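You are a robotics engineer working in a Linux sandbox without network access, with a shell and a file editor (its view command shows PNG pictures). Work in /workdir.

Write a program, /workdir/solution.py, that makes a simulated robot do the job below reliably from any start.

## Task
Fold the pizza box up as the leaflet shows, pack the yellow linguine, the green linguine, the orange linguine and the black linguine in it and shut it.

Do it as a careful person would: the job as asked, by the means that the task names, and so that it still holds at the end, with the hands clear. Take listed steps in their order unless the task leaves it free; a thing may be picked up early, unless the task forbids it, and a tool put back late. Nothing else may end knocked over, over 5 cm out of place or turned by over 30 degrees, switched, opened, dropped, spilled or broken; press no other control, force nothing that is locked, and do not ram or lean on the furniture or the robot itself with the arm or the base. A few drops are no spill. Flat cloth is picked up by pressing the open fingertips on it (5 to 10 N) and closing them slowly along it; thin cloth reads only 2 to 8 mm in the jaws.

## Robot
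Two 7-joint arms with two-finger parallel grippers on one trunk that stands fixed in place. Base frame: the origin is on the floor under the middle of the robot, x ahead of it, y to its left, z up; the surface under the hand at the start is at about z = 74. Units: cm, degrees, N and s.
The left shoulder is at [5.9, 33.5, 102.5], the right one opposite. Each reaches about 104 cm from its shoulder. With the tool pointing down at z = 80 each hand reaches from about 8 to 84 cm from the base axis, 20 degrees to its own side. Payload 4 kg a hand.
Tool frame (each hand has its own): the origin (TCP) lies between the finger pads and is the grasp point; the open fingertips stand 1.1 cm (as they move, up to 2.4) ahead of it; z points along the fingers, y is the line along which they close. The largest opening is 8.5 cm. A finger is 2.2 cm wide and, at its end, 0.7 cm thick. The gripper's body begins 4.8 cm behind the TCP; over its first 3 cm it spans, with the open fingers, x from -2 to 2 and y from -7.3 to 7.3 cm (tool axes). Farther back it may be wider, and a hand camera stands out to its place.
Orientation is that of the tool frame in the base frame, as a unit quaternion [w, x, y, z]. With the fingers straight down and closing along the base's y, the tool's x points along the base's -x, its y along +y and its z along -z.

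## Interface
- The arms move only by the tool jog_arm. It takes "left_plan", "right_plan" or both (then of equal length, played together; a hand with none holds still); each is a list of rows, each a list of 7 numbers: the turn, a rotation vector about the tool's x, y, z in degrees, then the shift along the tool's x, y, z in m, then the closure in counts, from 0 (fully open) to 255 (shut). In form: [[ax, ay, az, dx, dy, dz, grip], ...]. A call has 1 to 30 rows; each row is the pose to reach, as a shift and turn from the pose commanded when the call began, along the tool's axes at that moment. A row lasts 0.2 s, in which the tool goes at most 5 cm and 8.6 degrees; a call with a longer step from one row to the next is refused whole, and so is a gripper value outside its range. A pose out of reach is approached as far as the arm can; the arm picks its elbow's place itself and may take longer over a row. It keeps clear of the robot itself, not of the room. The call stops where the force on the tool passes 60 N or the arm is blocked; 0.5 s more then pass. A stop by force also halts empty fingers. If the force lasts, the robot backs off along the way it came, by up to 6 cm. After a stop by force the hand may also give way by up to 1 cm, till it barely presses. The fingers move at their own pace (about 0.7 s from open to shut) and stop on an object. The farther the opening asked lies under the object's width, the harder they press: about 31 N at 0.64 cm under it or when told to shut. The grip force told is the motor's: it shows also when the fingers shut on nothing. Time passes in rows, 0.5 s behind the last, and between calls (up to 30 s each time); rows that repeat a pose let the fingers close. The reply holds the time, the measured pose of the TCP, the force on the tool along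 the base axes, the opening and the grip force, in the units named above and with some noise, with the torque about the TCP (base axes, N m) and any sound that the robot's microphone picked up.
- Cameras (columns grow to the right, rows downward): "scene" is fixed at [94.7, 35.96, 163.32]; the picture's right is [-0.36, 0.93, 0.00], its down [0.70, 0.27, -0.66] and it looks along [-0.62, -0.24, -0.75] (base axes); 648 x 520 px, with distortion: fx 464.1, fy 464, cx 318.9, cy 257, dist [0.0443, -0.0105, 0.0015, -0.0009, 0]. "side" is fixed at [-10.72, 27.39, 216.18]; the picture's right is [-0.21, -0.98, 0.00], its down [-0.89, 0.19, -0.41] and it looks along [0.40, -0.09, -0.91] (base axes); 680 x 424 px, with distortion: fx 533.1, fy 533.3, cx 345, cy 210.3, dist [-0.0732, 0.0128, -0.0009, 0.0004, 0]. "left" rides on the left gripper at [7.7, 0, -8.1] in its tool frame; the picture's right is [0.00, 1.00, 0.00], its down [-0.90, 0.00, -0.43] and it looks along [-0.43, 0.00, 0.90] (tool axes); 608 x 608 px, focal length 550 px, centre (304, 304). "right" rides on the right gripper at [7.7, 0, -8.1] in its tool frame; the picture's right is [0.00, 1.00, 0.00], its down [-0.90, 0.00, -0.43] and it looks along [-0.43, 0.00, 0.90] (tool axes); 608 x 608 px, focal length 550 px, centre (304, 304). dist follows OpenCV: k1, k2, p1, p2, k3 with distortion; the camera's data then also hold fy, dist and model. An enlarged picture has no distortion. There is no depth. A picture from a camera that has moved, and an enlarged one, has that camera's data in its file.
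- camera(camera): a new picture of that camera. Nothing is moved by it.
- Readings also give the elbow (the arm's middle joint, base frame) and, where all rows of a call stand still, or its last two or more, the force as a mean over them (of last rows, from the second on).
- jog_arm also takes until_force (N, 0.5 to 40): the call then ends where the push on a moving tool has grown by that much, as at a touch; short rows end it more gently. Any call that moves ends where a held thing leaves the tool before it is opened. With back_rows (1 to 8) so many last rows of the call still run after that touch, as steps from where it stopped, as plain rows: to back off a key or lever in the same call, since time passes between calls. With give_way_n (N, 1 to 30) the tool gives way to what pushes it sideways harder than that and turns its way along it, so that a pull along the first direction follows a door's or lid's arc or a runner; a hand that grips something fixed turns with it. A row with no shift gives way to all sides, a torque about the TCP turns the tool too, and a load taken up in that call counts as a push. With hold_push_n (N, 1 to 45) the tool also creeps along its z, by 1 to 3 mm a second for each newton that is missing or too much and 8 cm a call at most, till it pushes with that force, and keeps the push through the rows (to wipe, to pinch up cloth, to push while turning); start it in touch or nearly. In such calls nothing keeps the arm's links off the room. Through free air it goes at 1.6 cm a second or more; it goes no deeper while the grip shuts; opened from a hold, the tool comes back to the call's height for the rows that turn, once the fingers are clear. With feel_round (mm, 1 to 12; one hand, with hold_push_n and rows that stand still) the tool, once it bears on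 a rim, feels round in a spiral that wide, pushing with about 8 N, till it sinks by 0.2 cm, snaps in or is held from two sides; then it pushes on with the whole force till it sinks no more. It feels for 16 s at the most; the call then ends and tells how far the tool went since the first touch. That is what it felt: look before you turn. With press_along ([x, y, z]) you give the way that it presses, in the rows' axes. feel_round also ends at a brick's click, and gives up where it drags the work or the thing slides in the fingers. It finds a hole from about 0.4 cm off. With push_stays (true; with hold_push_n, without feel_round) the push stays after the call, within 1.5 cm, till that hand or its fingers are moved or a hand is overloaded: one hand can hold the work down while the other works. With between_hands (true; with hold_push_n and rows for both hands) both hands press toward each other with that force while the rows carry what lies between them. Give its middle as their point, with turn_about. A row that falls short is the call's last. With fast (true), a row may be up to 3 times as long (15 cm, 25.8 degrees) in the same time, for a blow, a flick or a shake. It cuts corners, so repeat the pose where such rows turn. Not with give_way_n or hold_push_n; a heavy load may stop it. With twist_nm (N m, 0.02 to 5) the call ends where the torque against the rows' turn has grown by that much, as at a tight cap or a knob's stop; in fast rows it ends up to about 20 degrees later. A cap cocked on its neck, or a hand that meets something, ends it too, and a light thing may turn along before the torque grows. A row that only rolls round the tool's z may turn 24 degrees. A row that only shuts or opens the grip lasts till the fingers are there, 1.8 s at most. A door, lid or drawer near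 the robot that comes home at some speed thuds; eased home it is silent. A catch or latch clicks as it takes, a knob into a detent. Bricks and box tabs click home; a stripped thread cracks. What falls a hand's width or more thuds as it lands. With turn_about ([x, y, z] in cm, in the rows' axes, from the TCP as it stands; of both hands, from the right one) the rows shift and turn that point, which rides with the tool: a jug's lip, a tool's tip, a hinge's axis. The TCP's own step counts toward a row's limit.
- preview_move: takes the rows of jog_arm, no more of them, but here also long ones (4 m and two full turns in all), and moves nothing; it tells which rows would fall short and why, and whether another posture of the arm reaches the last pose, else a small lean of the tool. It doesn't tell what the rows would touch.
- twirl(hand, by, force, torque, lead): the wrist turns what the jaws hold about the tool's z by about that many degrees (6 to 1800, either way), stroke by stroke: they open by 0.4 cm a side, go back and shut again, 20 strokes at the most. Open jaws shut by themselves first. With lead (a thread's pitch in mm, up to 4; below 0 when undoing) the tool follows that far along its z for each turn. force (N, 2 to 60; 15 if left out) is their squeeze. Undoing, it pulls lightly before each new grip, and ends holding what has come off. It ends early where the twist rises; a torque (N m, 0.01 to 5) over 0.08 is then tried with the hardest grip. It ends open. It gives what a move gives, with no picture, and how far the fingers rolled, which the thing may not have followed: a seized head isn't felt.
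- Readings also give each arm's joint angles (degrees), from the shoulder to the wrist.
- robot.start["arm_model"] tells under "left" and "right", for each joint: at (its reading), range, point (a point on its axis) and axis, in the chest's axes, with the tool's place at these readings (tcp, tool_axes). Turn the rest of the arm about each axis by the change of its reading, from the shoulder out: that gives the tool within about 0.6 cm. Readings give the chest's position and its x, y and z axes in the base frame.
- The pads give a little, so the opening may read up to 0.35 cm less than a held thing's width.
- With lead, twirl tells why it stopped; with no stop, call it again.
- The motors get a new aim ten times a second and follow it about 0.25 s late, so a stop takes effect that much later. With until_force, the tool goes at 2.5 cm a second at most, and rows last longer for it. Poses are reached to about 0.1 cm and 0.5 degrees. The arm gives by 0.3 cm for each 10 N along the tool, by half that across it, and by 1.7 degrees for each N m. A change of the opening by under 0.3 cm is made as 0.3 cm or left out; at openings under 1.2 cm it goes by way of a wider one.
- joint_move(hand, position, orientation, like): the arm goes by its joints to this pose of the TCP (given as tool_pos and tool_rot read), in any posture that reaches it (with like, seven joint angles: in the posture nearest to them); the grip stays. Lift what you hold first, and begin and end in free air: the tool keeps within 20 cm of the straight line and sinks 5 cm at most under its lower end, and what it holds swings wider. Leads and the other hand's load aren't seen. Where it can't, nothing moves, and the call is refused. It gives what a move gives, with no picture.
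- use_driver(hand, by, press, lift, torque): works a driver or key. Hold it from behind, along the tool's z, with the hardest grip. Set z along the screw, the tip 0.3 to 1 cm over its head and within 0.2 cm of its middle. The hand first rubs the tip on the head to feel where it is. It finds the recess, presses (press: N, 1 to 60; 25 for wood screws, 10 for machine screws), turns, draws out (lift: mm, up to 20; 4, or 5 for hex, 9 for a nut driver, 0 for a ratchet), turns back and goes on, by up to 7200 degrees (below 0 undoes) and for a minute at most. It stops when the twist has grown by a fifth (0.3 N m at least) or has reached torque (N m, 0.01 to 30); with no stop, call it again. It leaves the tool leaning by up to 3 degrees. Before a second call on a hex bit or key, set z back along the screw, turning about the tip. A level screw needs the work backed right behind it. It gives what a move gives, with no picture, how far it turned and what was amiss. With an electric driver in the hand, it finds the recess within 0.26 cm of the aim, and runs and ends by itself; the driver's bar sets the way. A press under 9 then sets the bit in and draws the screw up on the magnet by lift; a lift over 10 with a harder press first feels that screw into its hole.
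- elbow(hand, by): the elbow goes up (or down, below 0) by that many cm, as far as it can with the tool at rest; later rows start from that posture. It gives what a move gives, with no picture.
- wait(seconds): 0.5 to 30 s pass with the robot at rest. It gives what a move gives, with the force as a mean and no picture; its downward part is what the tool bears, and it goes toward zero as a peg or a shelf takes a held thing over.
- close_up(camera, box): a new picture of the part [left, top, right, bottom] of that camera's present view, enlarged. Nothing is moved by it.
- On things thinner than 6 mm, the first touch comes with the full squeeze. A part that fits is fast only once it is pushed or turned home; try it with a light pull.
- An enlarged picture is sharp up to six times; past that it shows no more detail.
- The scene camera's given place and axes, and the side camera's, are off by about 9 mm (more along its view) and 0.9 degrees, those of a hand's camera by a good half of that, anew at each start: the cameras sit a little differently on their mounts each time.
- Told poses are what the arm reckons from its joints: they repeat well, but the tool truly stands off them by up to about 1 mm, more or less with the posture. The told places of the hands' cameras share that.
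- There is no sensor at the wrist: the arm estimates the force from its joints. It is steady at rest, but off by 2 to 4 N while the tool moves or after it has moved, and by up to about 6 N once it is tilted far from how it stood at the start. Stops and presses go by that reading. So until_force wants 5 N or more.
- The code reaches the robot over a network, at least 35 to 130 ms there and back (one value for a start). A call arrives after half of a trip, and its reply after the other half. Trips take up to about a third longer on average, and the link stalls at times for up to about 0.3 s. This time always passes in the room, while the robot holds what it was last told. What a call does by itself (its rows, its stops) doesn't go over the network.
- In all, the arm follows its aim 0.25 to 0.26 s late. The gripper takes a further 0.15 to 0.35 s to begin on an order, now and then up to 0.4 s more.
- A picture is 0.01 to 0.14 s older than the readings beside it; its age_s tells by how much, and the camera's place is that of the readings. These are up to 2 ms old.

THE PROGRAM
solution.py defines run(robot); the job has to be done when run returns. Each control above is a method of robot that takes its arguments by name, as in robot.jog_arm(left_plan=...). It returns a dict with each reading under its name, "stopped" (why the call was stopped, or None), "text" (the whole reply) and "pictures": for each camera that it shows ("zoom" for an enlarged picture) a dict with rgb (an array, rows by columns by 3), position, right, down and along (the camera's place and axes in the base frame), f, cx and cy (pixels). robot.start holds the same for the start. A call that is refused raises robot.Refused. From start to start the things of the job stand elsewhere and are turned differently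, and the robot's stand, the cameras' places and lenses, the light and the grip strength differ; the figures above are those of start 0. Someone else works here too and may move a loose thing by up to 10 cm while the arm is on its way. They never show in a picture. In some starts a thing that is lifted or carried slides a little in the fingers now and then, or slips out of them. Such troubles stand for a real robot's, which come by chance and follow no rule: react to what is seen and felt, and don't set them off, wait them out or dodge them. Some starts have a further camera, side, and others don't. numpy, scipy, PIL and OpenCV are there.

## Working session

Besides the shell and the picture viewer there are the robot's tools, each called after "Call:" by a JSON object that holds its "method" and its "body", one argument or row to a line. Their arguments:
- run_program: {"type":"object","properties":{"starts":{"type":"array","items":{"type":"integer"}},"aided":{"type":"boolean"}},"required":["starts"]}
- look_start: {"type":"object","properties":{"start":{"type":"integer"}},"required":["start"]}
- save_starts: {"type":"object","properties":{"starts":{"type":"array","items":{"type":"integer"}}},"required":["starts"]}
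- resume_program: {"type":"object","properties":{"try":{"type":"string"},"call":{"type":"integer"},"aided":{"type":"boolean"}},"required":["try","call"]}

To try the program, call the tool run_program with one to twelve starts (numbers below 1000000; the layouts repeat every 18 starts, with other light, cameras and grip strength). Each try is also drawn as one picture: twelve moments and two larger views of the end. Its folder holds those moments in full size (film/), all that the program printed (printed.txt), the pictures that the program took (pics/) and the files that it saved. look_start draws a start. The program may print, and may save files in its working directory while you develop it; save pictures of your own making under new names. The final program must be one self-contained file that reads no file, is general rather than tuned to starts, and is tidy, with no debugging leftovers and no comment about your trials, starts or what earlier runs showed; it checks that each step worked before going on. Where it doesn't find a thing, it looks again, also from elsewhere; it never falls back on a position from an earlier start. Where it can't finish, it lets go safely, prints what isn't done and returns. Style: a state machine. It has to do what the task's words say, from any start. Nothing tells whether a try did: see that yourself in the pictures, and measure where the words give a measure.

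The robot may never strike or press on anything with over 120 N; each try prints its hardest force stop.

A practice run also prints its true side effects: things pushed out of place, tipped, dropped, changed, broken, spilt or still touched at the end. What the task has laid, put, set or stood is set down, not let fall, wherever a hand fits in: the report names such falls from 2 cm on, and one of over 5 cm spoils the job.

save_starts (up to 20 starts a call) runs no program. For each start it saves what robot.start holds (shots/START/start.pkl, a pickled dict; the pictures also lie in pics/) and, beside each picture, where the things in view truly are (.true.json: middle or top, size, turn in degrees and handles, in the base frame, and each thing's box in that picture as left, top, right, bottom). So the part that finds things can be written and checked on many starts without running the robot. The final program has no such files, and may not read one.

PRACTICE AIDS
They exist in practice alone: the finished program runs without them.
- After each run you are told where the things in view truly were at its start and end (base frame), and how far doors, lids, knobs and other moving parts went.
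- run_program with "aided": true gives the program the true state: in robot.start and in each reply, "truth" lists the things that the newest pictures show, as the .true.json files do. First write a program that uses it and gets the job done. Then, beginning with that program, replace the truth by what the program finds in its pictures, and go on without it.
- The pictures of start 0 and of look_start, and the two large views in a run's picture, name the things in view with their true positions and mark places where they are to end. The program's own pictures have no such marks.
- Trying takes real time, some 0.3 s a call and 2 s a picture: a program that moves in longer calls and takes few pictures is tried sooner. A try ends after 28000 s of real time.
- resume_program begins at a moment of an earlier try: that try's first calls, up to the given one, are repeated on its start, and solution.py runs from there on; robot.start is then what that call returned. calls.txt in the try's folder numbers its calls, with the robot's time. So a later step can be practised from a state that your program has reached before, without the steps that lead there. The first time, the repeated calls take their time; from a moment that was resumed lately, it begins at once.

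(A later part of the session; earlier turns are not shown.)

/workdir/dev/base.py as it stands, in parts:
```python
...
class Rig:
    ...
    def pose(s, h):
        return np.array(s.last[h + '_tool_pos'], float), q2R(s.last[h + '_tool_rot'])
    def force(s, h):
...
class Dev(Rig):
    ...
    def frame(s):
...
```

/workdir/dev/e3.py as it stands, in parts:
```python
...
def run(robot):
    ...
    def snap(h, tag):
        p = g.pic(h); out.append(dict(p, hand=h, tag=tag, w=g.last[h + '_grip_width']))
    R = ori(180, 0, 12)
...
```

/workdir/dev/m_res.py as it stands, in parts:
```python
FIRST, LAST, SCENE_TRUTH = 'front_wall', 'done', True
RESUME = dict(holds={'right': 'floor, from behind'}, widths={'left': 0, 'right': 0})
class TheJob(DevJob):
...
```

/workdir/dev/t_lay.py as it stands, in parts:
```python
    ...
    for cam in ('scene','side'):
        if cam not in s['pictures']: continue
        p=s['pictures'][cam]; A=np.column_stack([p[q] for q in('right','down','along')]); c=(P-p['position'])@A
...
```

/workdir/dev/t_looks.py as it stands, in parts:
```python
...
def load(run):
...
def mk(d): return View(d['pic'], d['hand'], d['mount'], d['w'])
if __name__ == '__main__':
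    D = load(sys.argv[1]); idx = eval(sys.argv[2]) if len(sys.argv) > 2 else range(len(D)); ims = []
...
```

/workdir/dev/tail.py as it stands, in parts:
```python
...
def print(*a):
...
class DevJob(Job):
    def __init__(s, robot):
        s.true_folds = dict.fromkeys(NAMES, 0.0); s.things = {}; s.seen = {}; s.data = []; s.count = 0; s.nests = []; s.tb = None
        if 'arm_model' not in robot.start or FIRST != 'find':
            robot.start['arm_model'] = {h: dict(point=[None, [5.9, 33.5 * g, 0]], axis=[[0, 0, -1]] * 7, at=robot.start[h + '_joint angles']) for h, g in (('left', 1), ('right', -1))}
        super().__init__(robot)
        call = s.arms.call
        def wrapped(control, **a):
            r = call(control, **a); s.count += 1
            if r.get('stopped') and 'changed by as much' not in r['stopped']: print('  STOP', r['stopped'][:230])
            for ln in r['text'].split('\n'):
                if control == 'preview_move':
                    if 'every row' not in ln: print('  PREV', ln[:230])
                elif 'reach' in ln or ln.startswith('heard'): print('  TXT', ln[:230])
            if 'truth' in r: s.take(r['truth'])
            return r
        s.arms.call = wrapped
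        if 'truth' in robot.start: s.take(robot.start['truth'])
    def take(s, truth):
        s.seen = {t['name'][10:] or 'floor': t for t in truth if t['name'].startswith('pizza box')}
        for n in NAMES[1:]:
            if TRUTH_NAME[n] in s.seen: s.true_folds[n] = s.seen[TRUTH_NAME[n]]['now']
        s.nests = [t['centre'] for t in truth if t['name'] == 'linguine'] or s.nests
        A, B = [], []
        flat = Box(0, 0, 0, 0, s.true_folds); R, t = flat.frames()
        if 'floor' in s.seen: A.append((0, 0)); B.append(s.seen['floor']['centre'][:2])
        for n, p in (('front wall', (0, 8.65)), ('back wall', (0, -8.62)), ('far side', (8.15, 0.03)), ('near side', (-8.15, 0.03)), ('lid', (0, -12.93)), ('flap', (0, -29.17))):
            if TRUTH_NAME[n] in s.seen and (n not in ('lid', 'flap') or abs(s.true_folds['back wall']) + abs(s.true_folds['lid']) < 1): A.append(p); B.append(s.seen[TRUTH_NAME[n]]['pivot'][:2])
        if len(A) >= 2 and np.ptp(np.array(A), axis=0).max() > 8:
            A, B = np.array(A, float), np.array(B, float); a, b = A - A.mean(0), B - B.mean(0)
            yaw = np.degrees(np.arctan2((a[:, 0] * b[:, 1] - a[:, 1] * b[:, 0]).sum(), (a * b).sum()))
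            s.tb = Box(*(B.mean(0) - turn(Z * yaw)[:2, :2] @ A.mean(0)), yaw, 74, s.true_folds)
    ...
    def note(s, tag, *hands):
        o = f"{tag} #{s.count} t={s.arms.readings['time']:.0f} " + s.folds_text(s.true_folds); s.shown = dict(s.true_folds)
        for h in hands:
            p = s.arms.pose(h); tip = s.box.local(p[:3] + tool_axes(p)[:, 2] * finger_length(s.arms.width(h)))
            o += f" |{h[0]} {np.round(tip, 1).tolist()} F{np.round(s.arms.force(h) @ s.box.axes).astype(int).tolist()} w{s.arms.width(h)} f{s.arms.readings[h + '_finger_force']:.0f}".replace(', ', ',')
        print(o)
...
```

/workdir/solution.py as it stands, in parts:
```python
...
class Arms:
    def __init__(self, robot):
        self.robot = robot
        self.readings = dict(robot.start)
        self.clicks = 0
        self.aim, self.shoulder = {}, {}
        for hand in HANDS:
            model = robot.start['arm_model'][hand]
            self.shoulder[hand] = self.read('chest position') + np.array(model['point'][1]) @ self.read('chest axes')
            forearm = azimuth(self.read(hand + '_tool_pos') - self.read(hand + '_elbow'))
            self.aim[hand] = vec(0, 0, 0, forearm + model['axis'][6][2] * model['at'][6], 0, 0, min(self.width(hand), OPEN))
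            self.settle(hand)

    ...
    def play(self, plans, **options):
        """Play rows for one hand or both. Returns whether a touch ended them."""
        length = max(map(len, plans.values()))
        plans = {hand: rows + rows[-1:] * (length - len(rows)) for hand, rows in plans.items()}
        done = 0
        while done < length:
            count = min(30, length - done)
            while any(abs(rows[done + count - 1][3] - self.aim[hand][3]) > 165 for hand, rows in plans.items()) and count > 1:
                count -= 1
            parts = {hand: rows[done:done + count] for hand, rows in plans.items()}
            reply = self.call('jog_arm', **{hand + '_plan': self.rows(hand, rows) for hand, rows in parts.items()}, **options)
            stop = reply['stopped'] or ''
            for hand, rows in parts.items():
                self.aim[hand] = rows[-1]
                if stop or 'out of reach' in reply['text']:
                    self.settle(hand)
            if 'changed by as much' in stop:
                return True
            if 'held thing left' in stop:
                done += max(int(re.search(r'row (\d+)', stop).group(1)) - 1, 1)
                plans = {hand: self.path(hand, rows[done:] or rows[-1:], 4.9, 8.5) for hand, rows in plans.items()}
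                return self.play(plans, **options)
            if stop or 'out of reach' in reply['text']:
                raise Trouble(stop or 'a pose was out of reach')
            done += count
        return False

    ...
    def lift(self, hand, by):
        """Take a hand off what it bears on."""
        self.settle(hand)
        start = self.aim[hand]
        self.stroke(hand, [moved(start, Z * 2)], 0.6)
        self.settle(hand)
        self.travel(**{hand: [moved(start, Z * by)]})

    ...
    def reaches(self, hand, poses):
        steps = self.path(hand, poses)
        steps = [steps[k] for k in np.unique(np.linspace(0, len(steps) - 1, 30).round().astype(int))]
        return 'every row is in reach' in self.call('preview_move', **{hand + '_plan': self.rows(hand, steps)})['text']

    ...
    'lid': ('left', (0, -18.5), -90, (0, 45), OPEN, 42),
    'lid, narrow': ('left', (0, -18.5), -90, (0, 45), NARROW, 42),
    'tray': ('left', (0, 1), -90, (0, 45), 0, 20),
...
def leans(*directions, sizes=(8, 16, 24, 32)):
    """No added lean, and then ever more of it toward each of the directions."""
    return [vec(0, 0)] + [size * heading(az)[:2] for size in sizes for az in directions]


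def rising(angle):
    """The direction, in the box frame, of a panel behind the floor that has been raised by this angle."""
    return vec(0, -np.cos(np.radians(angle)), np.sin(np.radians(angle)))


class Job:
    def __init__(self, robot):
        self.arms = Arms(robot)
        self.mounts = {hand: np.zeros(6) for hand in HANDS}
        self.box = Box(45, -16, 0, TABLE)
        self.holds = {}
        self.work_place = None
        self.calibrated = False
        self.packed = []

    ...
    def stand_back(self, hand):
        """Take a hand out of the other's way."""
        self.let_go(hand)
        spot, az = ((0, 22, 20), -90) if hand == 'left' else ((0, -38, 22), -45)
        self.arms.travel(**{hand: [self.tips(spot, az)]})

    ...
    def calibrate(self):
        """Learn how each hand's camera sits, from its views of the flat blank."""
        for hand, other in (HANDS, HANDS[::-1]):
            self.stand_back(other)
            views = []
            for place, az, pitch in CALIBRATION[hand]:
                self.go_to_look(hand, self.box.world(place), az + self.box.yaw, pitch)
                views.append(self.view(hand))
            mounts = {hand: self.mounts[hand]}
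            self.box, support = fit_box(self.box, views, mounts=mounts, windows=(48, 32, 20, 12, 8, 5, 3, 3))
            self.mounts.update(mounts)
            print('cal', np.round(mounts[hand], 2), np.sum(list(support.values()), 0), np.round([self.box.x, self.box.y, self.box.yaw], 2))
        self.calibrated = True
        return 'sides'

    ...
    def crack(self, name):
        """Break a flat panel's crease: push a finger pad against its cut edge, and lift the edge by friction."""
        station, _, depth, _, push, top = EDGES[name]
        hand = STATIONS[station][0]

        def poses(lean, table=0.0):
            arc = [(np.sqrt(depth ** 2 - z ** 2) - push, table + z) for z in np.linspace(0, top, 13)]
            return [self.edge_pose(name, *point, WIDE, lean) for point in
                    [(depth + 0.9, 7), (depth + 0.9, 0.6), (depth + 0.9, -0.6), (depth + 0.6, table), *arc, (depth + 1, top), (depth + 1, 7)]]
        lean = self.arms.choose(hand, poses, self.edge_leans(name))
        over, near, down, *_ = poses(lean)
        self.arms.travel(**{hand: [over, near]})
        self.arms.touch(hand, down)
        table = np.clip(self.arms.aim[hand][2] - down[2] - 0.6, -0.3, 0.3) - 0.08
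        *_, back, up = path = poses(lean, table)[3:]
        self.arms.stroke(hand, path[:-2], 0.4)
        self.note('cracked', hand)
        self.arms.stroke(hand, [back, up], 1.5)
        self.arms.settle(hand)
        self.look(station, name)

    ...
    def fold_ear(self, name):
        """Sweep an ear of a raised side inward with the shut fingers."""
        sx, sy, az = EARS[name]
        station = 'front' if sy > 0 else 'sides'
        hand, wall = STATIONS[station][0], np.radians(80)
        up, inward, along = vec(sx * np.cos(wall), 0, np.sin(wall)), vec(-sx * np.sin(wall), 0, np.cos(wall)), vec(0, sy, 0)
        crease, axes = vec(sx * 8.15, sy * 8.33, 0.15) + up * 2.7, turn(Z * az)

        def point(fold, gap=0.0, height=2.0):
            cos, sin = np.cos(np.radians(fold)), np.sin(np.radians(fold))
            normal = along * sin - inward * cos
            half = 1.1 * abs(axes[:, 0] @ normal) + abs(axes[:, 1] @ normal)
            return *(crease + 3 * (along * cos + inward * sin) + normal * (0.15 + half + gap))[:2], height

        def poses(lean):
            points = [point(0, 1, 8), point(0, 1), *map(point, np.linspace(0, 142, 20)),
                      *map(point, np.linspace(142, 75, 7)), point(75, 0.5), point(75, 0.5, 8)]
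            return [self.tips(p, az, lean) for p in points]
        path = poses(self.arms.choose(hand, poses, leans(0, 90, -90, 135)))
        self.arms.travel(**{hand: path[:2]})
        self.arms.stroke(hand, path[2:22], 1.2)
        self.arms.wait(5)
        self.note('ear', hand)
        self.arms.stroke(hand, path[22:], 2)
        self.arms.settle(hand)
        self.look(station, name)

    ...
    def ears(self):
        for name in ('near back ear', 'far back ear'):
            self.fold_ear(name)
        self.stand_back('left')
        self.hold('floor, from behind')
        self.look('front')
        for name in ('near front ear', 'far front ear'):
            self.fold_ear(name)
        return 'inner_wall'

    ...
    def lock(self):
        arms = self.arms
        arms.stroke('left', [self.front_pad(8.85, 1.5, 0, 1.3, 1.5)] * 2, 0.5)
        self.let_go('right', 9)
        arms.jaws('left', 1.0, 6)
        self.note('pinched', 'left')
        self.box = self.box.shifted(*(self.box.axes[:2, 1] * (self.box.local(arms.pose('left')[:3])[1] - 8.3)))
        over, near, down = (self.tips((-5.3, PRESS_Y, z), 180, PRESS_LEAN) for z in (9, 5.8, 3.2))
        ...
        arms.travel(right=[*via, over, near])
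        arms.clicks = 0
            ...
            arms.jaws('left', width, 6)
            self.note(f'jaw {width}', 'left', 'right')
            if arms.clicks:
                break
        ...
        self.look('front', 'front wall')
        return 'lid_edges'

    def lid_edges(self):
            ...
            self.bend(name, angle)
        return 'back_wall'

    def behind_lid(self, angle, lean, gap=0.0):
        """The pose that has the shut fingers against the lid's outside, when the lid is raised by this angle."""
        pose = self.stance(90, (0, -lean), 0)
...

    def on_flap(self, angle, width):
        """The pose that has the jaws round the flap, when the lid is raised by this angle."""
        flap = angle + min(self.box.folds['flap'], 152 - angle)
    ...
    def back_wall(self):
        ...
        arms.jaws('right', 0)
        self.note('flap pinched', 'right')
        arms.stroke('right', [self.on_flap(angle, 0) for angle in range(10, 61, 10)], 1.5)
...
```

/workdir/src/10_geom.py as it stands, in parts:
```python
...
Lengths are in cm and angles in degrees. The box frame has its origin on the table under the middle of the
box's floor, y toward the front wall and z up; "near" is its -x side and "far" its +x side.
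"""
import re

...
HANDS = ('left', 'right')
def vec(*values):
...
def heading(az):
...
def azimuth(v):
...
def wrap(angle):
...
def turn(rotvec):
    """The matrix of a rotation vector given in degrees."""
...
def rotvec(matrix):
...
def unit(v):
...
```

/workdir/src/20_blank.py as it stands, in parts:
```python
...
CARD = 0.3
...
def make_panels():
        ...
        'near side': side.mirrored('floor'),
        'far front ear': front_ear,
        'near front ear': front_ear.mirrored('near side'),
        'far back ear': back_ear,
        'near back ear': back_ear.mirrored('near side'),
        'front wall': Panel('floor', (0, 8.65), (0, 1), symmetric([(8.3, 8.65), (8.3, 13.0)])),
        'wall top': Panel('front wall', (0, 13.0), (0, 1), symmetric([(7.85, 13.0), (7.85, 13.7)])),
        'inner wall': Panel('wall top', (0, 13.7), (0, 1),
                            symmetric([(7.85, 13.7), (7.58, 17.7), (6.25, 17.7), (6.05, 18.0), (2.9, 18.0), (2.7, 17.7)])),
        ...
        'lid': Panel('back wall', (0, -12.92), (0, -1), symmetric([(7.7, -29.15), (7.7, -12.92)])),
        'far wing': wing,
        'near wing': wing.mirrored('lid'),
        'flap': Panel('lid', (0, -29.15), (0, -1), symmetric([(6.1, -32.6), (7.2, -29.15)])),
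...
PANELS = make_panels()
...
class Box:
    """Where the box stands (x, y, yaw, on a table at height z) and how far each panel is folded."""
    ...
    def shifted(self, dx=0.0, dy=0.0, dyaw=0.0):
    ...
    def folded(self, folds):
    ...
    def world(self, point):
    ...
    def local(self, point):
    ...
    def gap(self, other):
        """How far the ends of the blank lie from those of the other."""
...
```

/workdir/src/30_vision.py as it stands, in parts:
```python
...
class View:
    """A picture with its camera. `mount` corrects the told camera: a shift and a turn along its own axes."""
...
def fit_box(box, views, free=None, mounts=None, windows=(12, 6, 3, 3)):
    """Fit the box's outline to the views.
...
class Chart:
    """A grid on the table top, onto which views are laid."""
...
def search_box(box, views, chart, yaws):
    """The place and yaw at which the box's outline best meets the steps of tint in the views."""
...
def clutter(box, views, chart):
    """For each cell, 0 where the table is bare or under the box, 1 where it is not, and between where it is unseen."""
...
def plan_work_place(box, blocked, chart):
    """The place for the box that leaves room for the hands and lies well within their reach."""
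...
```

View /workdir/m.jpg

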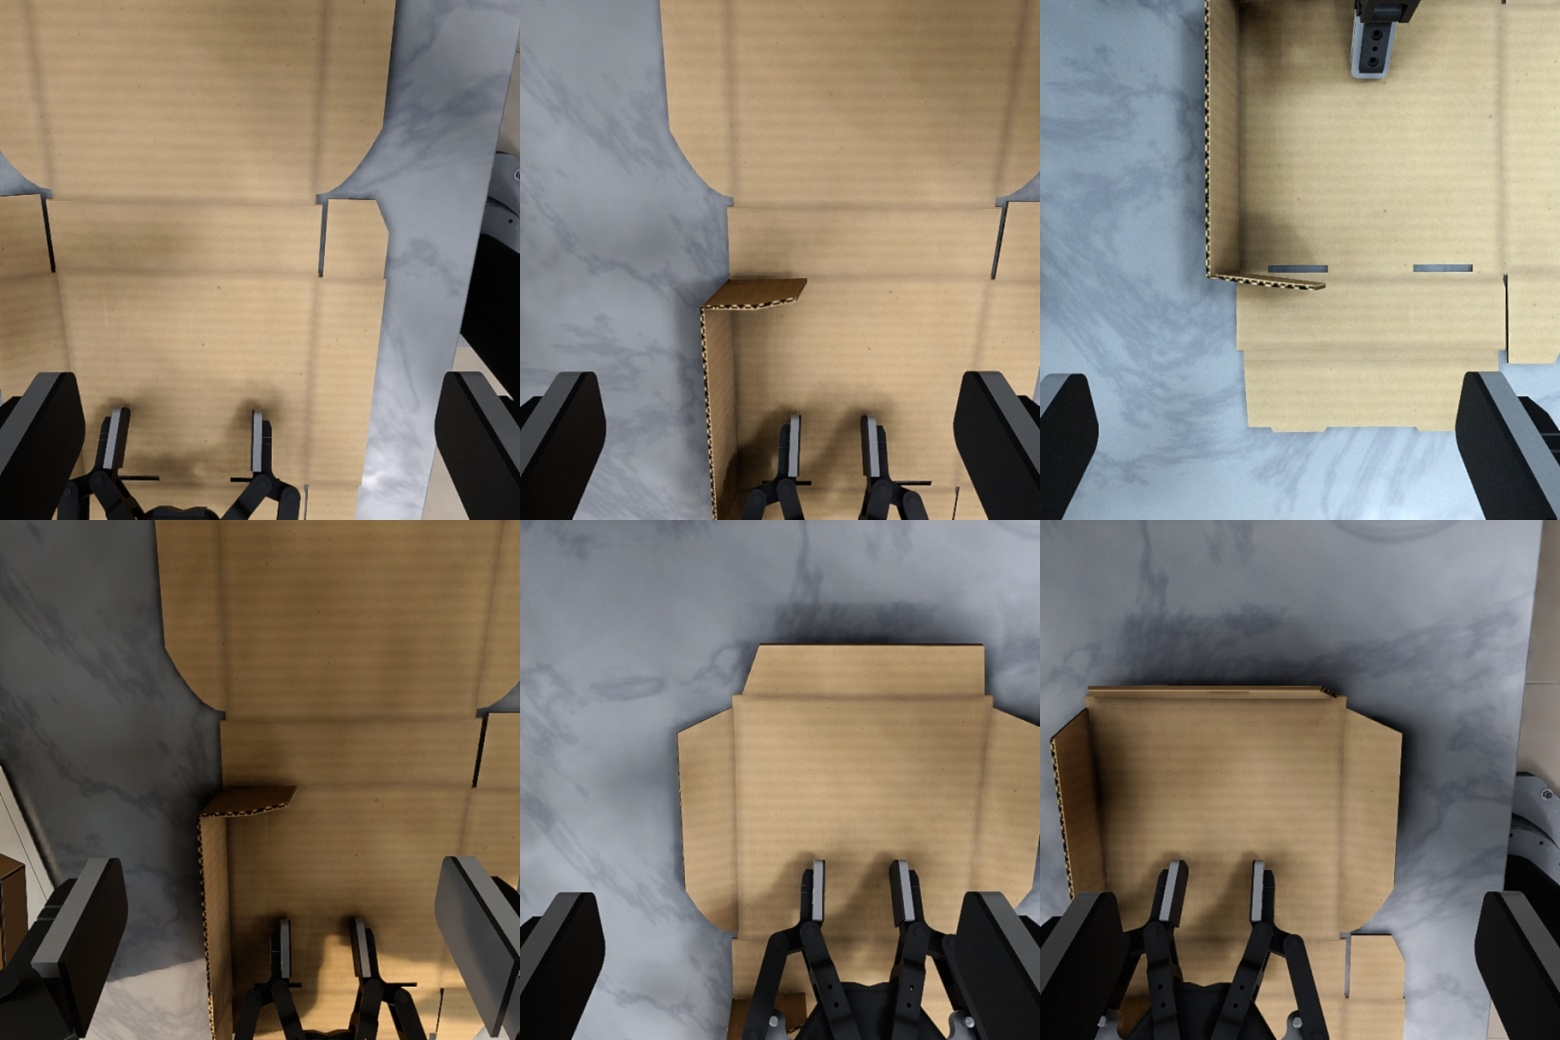

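```bash
cd /workdir; cp -r src src_old; cat > src/40_arms.py <<'E'


# ---------------------------------------------------------------------------------------------- the arms
# A pose is seven numbers: the TCP, the heading of the hand's camera (not wrapped, as the wrist cannot spin round),
# the lean of the wrist off the vertical (toward x and toward y), and the jaws' opening.

DOWN = np.diag([-1.0, 1.0, -1.0])
CAMERA_PLACE = vec(7.7, 0, -8.1)
CAMERA_PITCH = 25.5
WRIST = 31.0
WRIST_RANGE = (25.5, 71.0)
OPEN = 8.5


class Trouble(Exception):
    """A step cannot go on as planned."""


def leaning(lean):
    return turn(vec(-lean[1], lean[0], 0))


def tool_axes(pose):
    return leaning(pose[4:6]) @ turn(Z * (pose[3] - 180)) @ DOWN


def finger_length(width):
    """How far the fingertips stand ahead of the TCP at this opening."""
    return 2.45 - 8.12 * (1 - np.sqrt(1 - ((width / 2 - 0.62) / 6.657) ** 2))


def moved(pose, shift):
    return pose + np.pad(np.asarray(shift, float), (0, 4))


def opened(pose, width):
    return np.append(pose[:6], width)


def backed(pose, by):
    return moved(pose, -by * tool_axes(pose)[:, 2])


def eye(place, az, pitch):
    """The pose that has the hand's camera at a place in the room, looking this far off the vertical."""
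    pose = vec(0, 0, 0, az, *((pitch - CAMERA_PITCH) * heading(az)[:2]), OPEN)
    return moved(pose, place - tool_axes(pose) @ CAMERA_PLACE)


class Arms:
    """Both arms. `aim` holds the pose that each hand was last told."""

    def __init__(self, robot):
        self.robot = robot
        self.readings = dict(robot.start)
        self.clicks = 0
        self.aim, self.shoulder = {}, {}
        for hand in HANDS:
            model = robot.start['arm_model'][hand]
            self.shoulder[hand] = self.read('chest position') + np.array(model['point'][1]) @ self.read('chest axes')
            forearm = azimuth(self.read(hand + '_tool_pos') - self.read(hand + '_elbow'))
            self.aim[hand] = vec(0, 0, 0, forearm + model['axis'][6][2] * model['at'][6], 0, 0, min(self.width(hand), OPEN))
            self.settle(hand)

    def call(self, control, **arguments):
        try:
            reply = getattr(self.robot, control)(**arguments)
        except self.robot.Refused as refusal:
            raise Trouble(f'{control} was refused: {refusal}') from refusal
        self.readings.update(reply)
        self.clicks += sum(line.count('click') for line in reply['text'].splitlines() if line.startswith('heard'))
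        return reply

    def read(self, name):
        return np.array(self.readings[name], float)

    def width(self, hand):
        return float(self.readings[hand + '_grip_width'])

    def pose(self, hand):
        """The measured pose, with the opening that was asked."""
        axes = Rotation.from_quat(np.roll(self.read(hand + '_tool_rot'), -1)).as_matrix()
        lean = -unit(axes[:2, 2]) * np.degrees(np.arccos(np.clip(-axes[2, 2], -1, 1)))
        az = self.aim[hand][3] + wrap(azimuth(leaning(lean).T @ axes[:, 0]) - self.aim[hand][3])
        return vec(*self.read(hand + '_tool_pos'), az, *lean, self.aim[hand][6])

    def settle(self, hand):
        """Count later moves from where the hand is; this is right only while it bears no load."""
        self.aim[hand] = self.pose(hand)

    def wait(self, seconds):
        self.call('wait', seconds=seconds)

    def rows(self, hand, poses):
        origin, axes = self.aim[hand][:3], tool_axes(self.aim[hand])
        return [[*rotvec(axes.T @ tool_axes(pose)).tolist(), *((pose[:3] - origin) @ axes / 100).tolist(),
                 int(np.clip(round(255 * (1 - pose[6] / OPEN)), 0, 255))] for pose in poses]

    def path(self, hand, poses, stride=4.0, swing=8.0):
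        """The rows that lead through the poses, none longer than stride or turning more than swing."""
        steps = []
        for a, b in zip([self.aim[hand], *poses], poses):
            count = max(np.linalg.norm(b[:3] - a[:3]) / stride, np.linalg.norm(b[3:6] - a[3:6]) / swing, 1)
            steps += [opened(a + (b - a) * t, b[6]) for t in np.linspace(0, 1, int(np.ceil(count - 1e-6)) + 1)[1:]]
        return steps

    def play(self, hand, poses, carrying=False, **options):
        """Play rows for a hand. Returns whether a touch ended them."""
        while poses:
            count = min(30, len(poses))
            while count > 1 and max(abs(pose[3] - self.aim[hand][3]) for pose in poses[:count]) > 160:
                count -= 1
            start = self.aim[hand]
            reply = self.call('jog_arm', **{hand + '_plan': self.rows(hand, poses[:count])}, **options)
            stop = reply['stopped'] or ('a pose was out of reach' if 'out of reach' in reply['text'] else None)
            if not stop:
                self.aim[hand], poses = poses[count - 1], poses[count:]
                continue
            row = re.search(r'row (\d+)', reply['stopped'] or reply['text'])
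            row = min(int(row.group(1)), count) if row else count
            self.aim[hand] = poses[row - 1] if row else start
            self.settle(hand)
            if 'changed by as much' in stop:
                return True
            if carrying or 'held thing left' not in stop:
                raise Trouble(stop)
            poses = self.path(hand, poses[row - 1:], 4.9, 8.5)
        return False

    def stroke(self, hand, poses, stride=1.0, swing=4.0, **options):
        """Lead a hand through poses at which it may touch things."""
        return self.play(hand, self.path(hand, poses, stride, swing), **options)

    def travel(self, hand, poses):
        """Lead a hand through poses in free air."""
        self.play(hand, self.path(hand, [self.within_reach(hand, pose) for pose in self.path(hand, poses)], 4.9, 8.5))
        self.settle(hand)

    def approach(self, hand, pose):
        """Go slowly to a pose that ought to be free."""
        if self.stroke(hand, [pose], 0.4, until_force=9):
            raise Trouble(f'something is in the way of the {hand} hand')

    def feel(self, hand, pose):
        """Set the fingertips down where the pose expects a surface. Returns how much higher it lies."""
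        self.stroke(hand, [moved(pose, Z * -0.5)], 0.2, until_force=16)
        return self.pose(hand)[2] - pose[2]

    def jaws(self, hand, width, rows=4):
        self.play(hand, [opened(self.aim[hand], width)] * rows)

    def lean_on(self, hand, force):
        """Press straight down, and keep pressing while the other hand works."""
        pose = self.aim[hand]
        self.play(hand, [pose] * 8, hold_push_n=force, push_stays=True, press_along=(-Z @ tool_axes(pose)).tolist())

    def lift(self, hand, by):
        """Take a hand off what it bears on."""
        self.settle(hand)
        start = self.aim[hand]
        self.stroke(hand, [moved(start, Z * 2.5)], 0.6)
        self.settle(hand)
        self.travel(hand, [moved(start, Z * by)])

    def raise_elbow(self, hand):
        """Undo the sideways drift of the elbow, which would bring it near the other arm."""
        if abs(self.read(hand + '_joint angles')[2]) > 20:
            self.call('elbow', hand=hand, by=20)
            self.settle(hand)

    def arm_span(self, hand, pose):
        return backed(pose, WRIST)[:3] - self.shoulder[hand]

    def shortfall(self, hand, poses):
        """By how much the wrist would have to leave the shell round the shoulder that it can reach."""
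        spans = [np.linalg.norm(self.arm_span(hand, pose)) for pose in poses]
        return max(WRIST_RANGE[0] - min(spans), max(spans) - WRIST_RANGE[1], 0)

    def within_reach(self, hand, pose):
        """The pose, shifted level and as little as needed for the arm to reach it."""
        span = self.arm_span(hand, pose)
        low, high = np.sqrt(np.maximum((vec(*WRIST_RANGE) + (-0.5, 0.5)) ** 2 - span[2] ** 2, 1))
        level = np.linalg.norm(span[:2])
        return moved(pose, span * (1, 1, 0) * (np.clip(level, low, high) / level - 1))

    def reaches(self, hand, poses):
        steps = [self.within_reach(hand, pose) for pose in self.path(hand, poses)]
        steps = [steps[k] for k in np.unique(np.linspace(0, len(steps) - 1, 30).round().astype(int))]
        return 'every row is in reach' in self.call('preview_move', **{hand + '_plan': self.rows(hand, steps)})['text']

    def choose(self, hand, make, variants):
        """The first variant for which the hand can go through all of the poses make(variant)."""
        short = [self.shortfall(hand, make(variant)) for variant in variants]
        for k in np.argsort(short, kind='stable'):
            if short[k] <= 0.5 and self.reaches(hand, make(variants[k])):
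                return variants[k]
        raise Trouble(f'the {hand} hand does not reach its work')
E
python3 - <<'E'
p='/workdir/src/40_arms.py'; s=open(p).read()
s=s.replace("            start = self.aim[hand]\n            reply = self.call('jog_arm'","            reply = self.call('jog_arm'")
s=s.replace("""            row = min(int(row.group(1)), count) if row else count
            self.aim[hand] = poses[row - 1] if row else start
""","""            row = int(np.clip(int(row.group(1)), 1, count)) if row else count
            self.aim[hand] = poses[row - 1]
""")
open(p,'w').write(s)
E
cat > src/50_job.py <<'E'


# ---------------------------------------------------------------------------------------------- the job

TABLE = 74.0
SLOTS = {'yellow': (3.3, -3.3), 'green': (-3.3, -3.3), 'orange': (3.3, 3.3), 'black': (-3.3, 3.3)}
SIDES = ('near side', 'far side')
WIDE, NARROW = 6.5, 4.35
SPRING_BACK = 0.585
CRACKED, UP = 10, 65
WING_RANGE = (82.5, 85)
TRIES = 5

LATCHED = {'front wall': 89, 'wall top': 88, 'inner wall': 91, 'far side': 89, 'near side': 89, 'far front ear': 90, 'near front ear': 90}
SHUT = {'back wall': 90, 'lid': 92, 'near wing': 88, 'far wing': 88, 'flap': 88}

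# Where a hand looks from: the hand, its camera's place in the box frame, and its angle off the vertical.
STATIONS = {
    'sides': ('right', (0, -17, 32), 18),
    'front': ('left', (0, 8, 32), 0),
    'lid': ('right', (0, -30, 30), 13),
    'tray': ('left', (0, 0, 36), -3),
}
# The views from which each hand learns how its camera sits: place, heading and angle off the vertical.
CALIBRATION = {
    'left': (((-5, 8, 32), -170, 10), ((0, 8, 26), -90, 12), ((6, 10, 22), 0, 20), ((0, 12, 32), -45, 0)),
    'right': (((0, -14, 30), 90, 18), ((7, -20, 24), 0, 20), ((-2, -22, 32), -45, 10), ((0, -26, 26), -100, 22)),
}
# How a hand holds the box down: the hand, the spot, its lean toward the front, the opening and the force.
HOLDS = {
    'floor': ('left', (0, 1.5), 45, OPEN, 42),
    'floor, near half': ('left', (-1.5, 1.5), 45, NARROW, 35),
    'floor, far half': ('left', (1.5, 1.5), 45, NARROW, 35),
    'floor, front half': ('left', (0, 2.5), 45, NARROW, 25),
    'floor, from behind': ('right', (0, -3), -28, OPEN, 40),
    'lid': ('left', (0, -18.5), 45, OPEN, 42),
    'lid, narrow': ('left', (0, -18.5), 45, NARROW, 42),
}


class Edge(NamedTuple):
    """How a flat panel is raised."""
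    station: str
    spot: tuple        # on its crease
    depth: float       # from the crease to the cut edge
    az: float          # the heading of the hand's camera
    push: float        # how far the pad is aimed past the cut edge
    top: float         # how high the pad then goes
    angle: float       # how far the panel is bent over
    crack_hold: str
    bend_hold: str


EDGES = {
    'near side': Edge('sides', (-8.15, -3.7), 4.25, -90, 2.0, 3.0, 140, 'floor', 'floor, far half'),
    'far side': Edge('sides', (8.15, -3.7), 4.25, -90, 2.0, 3.0, 140, 'floor', 'floor, near half'),
    'inner wall': Edge('front', (0, 13.6), 4.1, -180, 1.7, 3.3, 155, 'floor, from behind', 'floor, from behind'),
    'near wing': Edge('lid', (-7.7, -23.5), 3.5, -90, 2.0, 2.6, 147, 'lid', 'lid, narrow'),
    'far wing': Edge('lid', (7.7, -23.5), 3.5, -90, 2.0, 2.6, 149, 'lid', 'lid, narrow'),
    'flap': Edge('lid', (0, -29.15), 3.45, 0, 2.0, 2.6, 136, 'lid, narrow', 'lid, narrow'),
}
# Each ear's corner of the floor, and the camera's heading while it is folded.
EARS = {'near back ear': (-1, -1, -45), 'far back ear': (1, -1, 45), 'near front ear': (-1, 1, -135), 'far front ear': (1, 1, -45)}


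def leans(*directions, sizes=(8, 16, 24, 32)):
    """No added lean, and then ever more of it toward each of the directions."""
    return [vec(0, 0)] + [size * heading(az)[:2] for size in sizes for az in directions]


def rising(angle):
    """The direction, in the box frame, of a panel behind the floor that has been raised by this angle."""
    return vec(0, -np.cos(np.radians(angle)), np.sin(np.radians(angle)))


def any_angle(name):
    return [{name: angle} for angle in (0, 22, 42, 62, 82, 100)]


def tips(box, point, az, lean=(0, 0), width=0.0):
    """The pose that has the fingers' ends over a point of the box frame, and their lowest corner at its height."""
    pose = vec(0, 0, 0, az + box.yaw, *(box.axes[:2, :2] @ lean), width)
    axes = tool_axes(pose)
    drop = 1.1 * abs(axes[2, 0]) + (0.75 + width / 2) * abs(axes[2, 1])
    return moved(pose, box.world(point) + Z * drop - axes[:, 2] * finger_length(width))


def pad(box, point, az, lean, width, toward):
    """The pose that has the inner lower edge of the finger on the side `toward` at a point of the box frame."""
    pose = vec(0, 0, 0, az + box.yaw, *(box.axes[:2, :2] @ lean), width)
    axes = tool_axes(pose)
    side = np.sign(axes[:, 1] @ box.axes @ toward)
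    return moved(pose, box.world(point) + Z * 0.8 * abs(axes[2, 0]) - axes @ (0, side * width / 2, finger_length(width)))


def front_pad(box, x, y, z, lean, width):
    return pad(box, (x, y, z), -180, (0, lean), width, Y)


def behind_lid(box, angle, gap=0.0):
    """The pose that has the shut fingers against the lid's outside, when the lid is raised by this angle."""
    lean = np.interp(angle, (14, 50, 90, 150), (68, 60, 50, 35))
    pose = vec(0, 0, 0, 90 + box.yaw, *(box.axes[:2, :2] @ (0, -lean)), 0)
    axes, normal = tool_axes(pose), rising(angle - 90)
    half = 1.1 * abs(axes[:, 0] @ box.axes @ normal)
    point = vec(0, -8.6, 0.15) + 4.3 * rising(min(angle, 90)) + 13 * rising(angle) + normal * (0.15 + half + gap)
    return moved(pose, box.world(point) - axes[:, 2] * finger_length(0))


def on_flap(box, angle, width, aside):
    """The pose that has the jaws round the flap, when the lid is raised by this angle."""
    flap = angle + min(box.folds['flap'], 152 - angle)
    point = vec(0, -8.6, 0.15) + (20.55 + 0.25 * min(angle / 15, 1)) * rising(angle) + 1.5 * rising(flap)
    pose = vec(0, 0, 0, box.yaw, *(box.axes[:2, :2] @ (aside, flap - 90)), width)
    return moved(pose, box.world(point) - tool_axes(pose)[:, 2] * finger_length(0))


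def round_nest(base, az, lean, width):
    """The pose that has the jaws round a nest whose underside has its middle at `base`."""
    pose = vec(0, 0, 0, az, *(-lean * heading(az)[:2]), width)
    axes = tool_axes(pose)
    middle = base + Z * (0.5 + 1.1 * abs(axes[2, 0]) + 0.9 * abs(axes[2, 2]))
    return moved(pose, middle - axes[:, 2] * (finger_length(5.3) - 0.9))


class Job:
    """The state machine. Each state does one step, looks at the outcome and names the state that comes next."""

    def __init__(self, robot):
        self.arms = Arms(robot)
        self.mounts = {hand: np.zeros(6) for hand in HANDS}
        self.box = Box(45, -16, 0, TABLE)
        self.guesses = [{}]
        self.work_place = None
        self.calibrated = False
        self.looked_from = None
        self.holds = {}
        self.bends = {name: edge.angle for name, edge in EDGES.items()}
        self.packed = []
        self.tries = Counter()

    def run(self):
        state = 'find'
        while state != 'done':
            try:
                state = getattr(self, state)()
            except Trouble as trouble:
                state = self.recover(trouble)

    def next_state(self):
        """The first of the leaflet's steps that the box, as last seen, still lacks."""
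        folds = self.box.folds
        raised = [name for name in SIDES if folds[name] > UP]
        if not self.calibrated:
            return 'calibrate'
        if self.is_shut():
            return 'finish'
        if raised and self.box.gap(self.work_place) > 3 and self.tries['sliding the box'] < TRIES:
            return 'place'
        if not self.is_latched():
            if len(raised) < 2:
                return 'side'
            if any(folds[name] < UP for name in EARS):
                return 'ear'
            return 'inner_wall' if folds['inner wall'] < UP else 'front_wall'
        if folds['back wall'] < CRACKED and self.low_lid_edges():
            return 'lid_edge'
        if folds['back wall'] < 30:
            return 'back_wall'
        return 'pack' if len(self.packed) < len(SLOTS) else 'shut'

    def is_latched(self):
        return self.box.folds['front wall'] > 80 and self.box.folds['wall top'] > UP

    def is_shut(self):
        return self.box.folds['back wall'] > 84 and self.box.folds['back wall'] + self.box.folds['lid'] > 176

    def low_lid_edges(self):
        def least(name):
            return WING_RANGE[0] if 'wing' in name and self.tries['raising the ' + name] < 3 else 72
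        return [name for name in ('near wing', 'far wing', 'flap') if self.box.folds[name] < least(name)]

    def count_try(self, step, most=TRIES):
        self.tries[step] += 1
        if self.tries[step] > most:
            raise GiveUp(f'{step} failed {most} times')

    def note(self, *what):
        pass

    # -------------------------------------------------------------------------- looking

    def view(self, hand):
        picture = self.arms.call('camera', camera=hand)['pictures'][hand]
        return View(picture, hand, self.mounts[hand], self.arms.width(hand))

    def view_from(self, hand, place, az, pitch):
        """A view from a place in the room, or from as near to it as the arm reaches."""
        def poses(variant):
            return [self.arms.within_reach(hand, eye(place, az + variant[0], pitch + variant[1]))]
        self.go(hand, poses(self.arms.choose(hand, poses, ((0, 0), (0, -10), (25, 0), (25, -10), (-25, 0), (0, 10))))[0])
        self.arms.raise_elbow(hand)
        return self.view(hand)

    def look(self, station):
        """Find the box anew, and which of the guesses at its folds is right."""
        hand, place, pitch = STATIONS[station]
        side = np.sign(self.box.local(self.arms.aim[hand][:3])[0]) or 1
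        views = []
        for shifts in ((4 * side, 0, 0), (-4 * side, 0, 0)), ((-2 * side, 3, 6), (2 * side, -3, 6)):
            views += [self.view_from(hand, self.box.world(vec(*place) + shift), self.box.yaw - 90, pitch) for shift in shifts]
            if self.read_box(views):
                self.guesses, self.looked_from = [{}], station
                return
        raise Trouble('the box is not where it was')

    def read_box(self, views):
        box = best_fit(self.box, views, self.guesses)
        self.box = box or self.box
        return box is not None

    def expect(self, guesses):
        """Note what the step that begins may make of the box."""
        self.guesses, self.looked_from = guesses, None

    # -------------------------------------------------------------------------- moving about and holding the box down

    def go(self, hand, pose):
        """Take a hand to a pose in free air, rising before it crosses and sinking after."""
        start = self.arms.aim[hand]
        rise = pose[2] - start[2]
        if np.linalg.norm(pose[:2] - start[:2]) < 3 or abs(rise) < 3:
            self.arms.travel(hand, [pose])
        else:
            self.arms.travel(hand, [moved(start, Z * 0.7 * rise) if rise > 0 else moved(pose, Z * -0.7 * rise), pose])

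    def stand_back(self, hand):
        """Take a hand out of the other's way."""
        self.let_go(hand)
        spot = (0, 22, 22) if hand == 'left' else (0, -38, 22)
        self.go(hand, tips(self.box, spot, -90))
        self.arms.raise_elbow(hand)

    def hold(self, name):
        hand, spot, lean, width, force = HOLDS[name]
        other = HANDS[1 - HANDS.index(hand)]
        if self.holds.get(hand) == name and np.linalg.norm(self.box.local(self.arms.pose(hand)[:3])[:2] - spot) < 3:
            return
        self.let_go(hand, 6)
        if other in self.holds or abs(self.box.local(self.arms.aim[other][:3])[1] - spot[1]) < 9:
            self.stand_back(other)

        def poses(swing):
            return [tips(self.box, (*spot, z), swing - 90, turn(Z * swing)[:2, :2] @ (0, lean), width) for z in (6, 1.3, CARD)]
        over, near, down = poses(self.arms.choose(hand, poses, (0, 12, 24, -12, 36)))
        self.go(hand, over)
        self.arms.approach(hand, near)
        self.arms.feel(hand, down)
        self.arms.lean_on(hand, force)
        self.holds[hand], self.looked_from = name, None

    def let_go(self, hand, height=9):
        if self.holds.pop(hand, None):
            self.arms.lift(hand, height)

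    def get_ready(self, hold, station):
        """Have the box held down, and seen by the hand that is to work on it."""
        for _ in range(3):
            self.hold(hold)
            if self.looked_from == station:
                return
            self.look(station)
        raise Trouble('the box does not stay under the hand')

    # -------------------------------------------------------------------------- finding and placing the box

    def find(self):
        """Survey the table with both hands' cameras."""
        views = []
        for spots in ((46, 14), (46, -28)), ((50, -4), (44, -48)):
            for hand, spot in reversed(list(zip(HANDS, spots))):
                views.append(self.view_from(hand, vec(*spot, self.box.z + 48), -90, 5))
        self.read_table(views)
        return self.next_state()

    def read_table(self, views):
        chart = Chart((10, 90), (-80, 50), self.box.z)
        box = search_box(self.box, views, chart, np.arange(-180, 180, 3))
        self.box, support = fit_box(box, views, mounts=None if self.calibrated else self.mounts, windows=(24, 16, 10, 6, 3))
        self.work_place = plan_work_place(self.box, clutter(self.box, views, chart), chart)

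    def calibrate(self):
        """Learn how each hand's camera sits, from its views of the flat blank."""
        for hand, other in (HANDS, HANDS[::-1]):
            self.stand_back(other)
            views = [self.view_from(hand, self.box.world(place), az + self.box.yaw, pitch) for place, az, pitch in CALIBRATION[hand]]
            self.read_mount(hand, views)
        self.calibrated = True
        return self.next_state()

    def read_mount(self, hand, views):
        mounts = {hand: self.mounts[hand]}
        self.box, support = fit_box(self.box, views, mounts=mounts, windows=(48, 32, 20, 12, 8, 5, 3, 3))
        self.mounts.update(mounts)
        print('cal', np.round(mounts[hand], 2), np.sum(list(support.values()), 0), np.round([self.box.x, self.box.y, self.box.yaw], 2))

    def place(self):
        """Take the box by a raised side and slide it to where both hands can work on it."""
        self.count_try('sliding the box')
        arms, start, goal = self.arms, self.box, self.work_place
        self.stand_back('left')
        self.let_go('right')
        change = vec(goal.x - start.x, goal.y - start.y, wrap(goal.yaw - start.yaw))

        def poses(variant):
            name, lean = variant
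            x = PANELS[name].out[0] * (8.15 + 2.8 / np.tan(np.radians(start.folds[name])))
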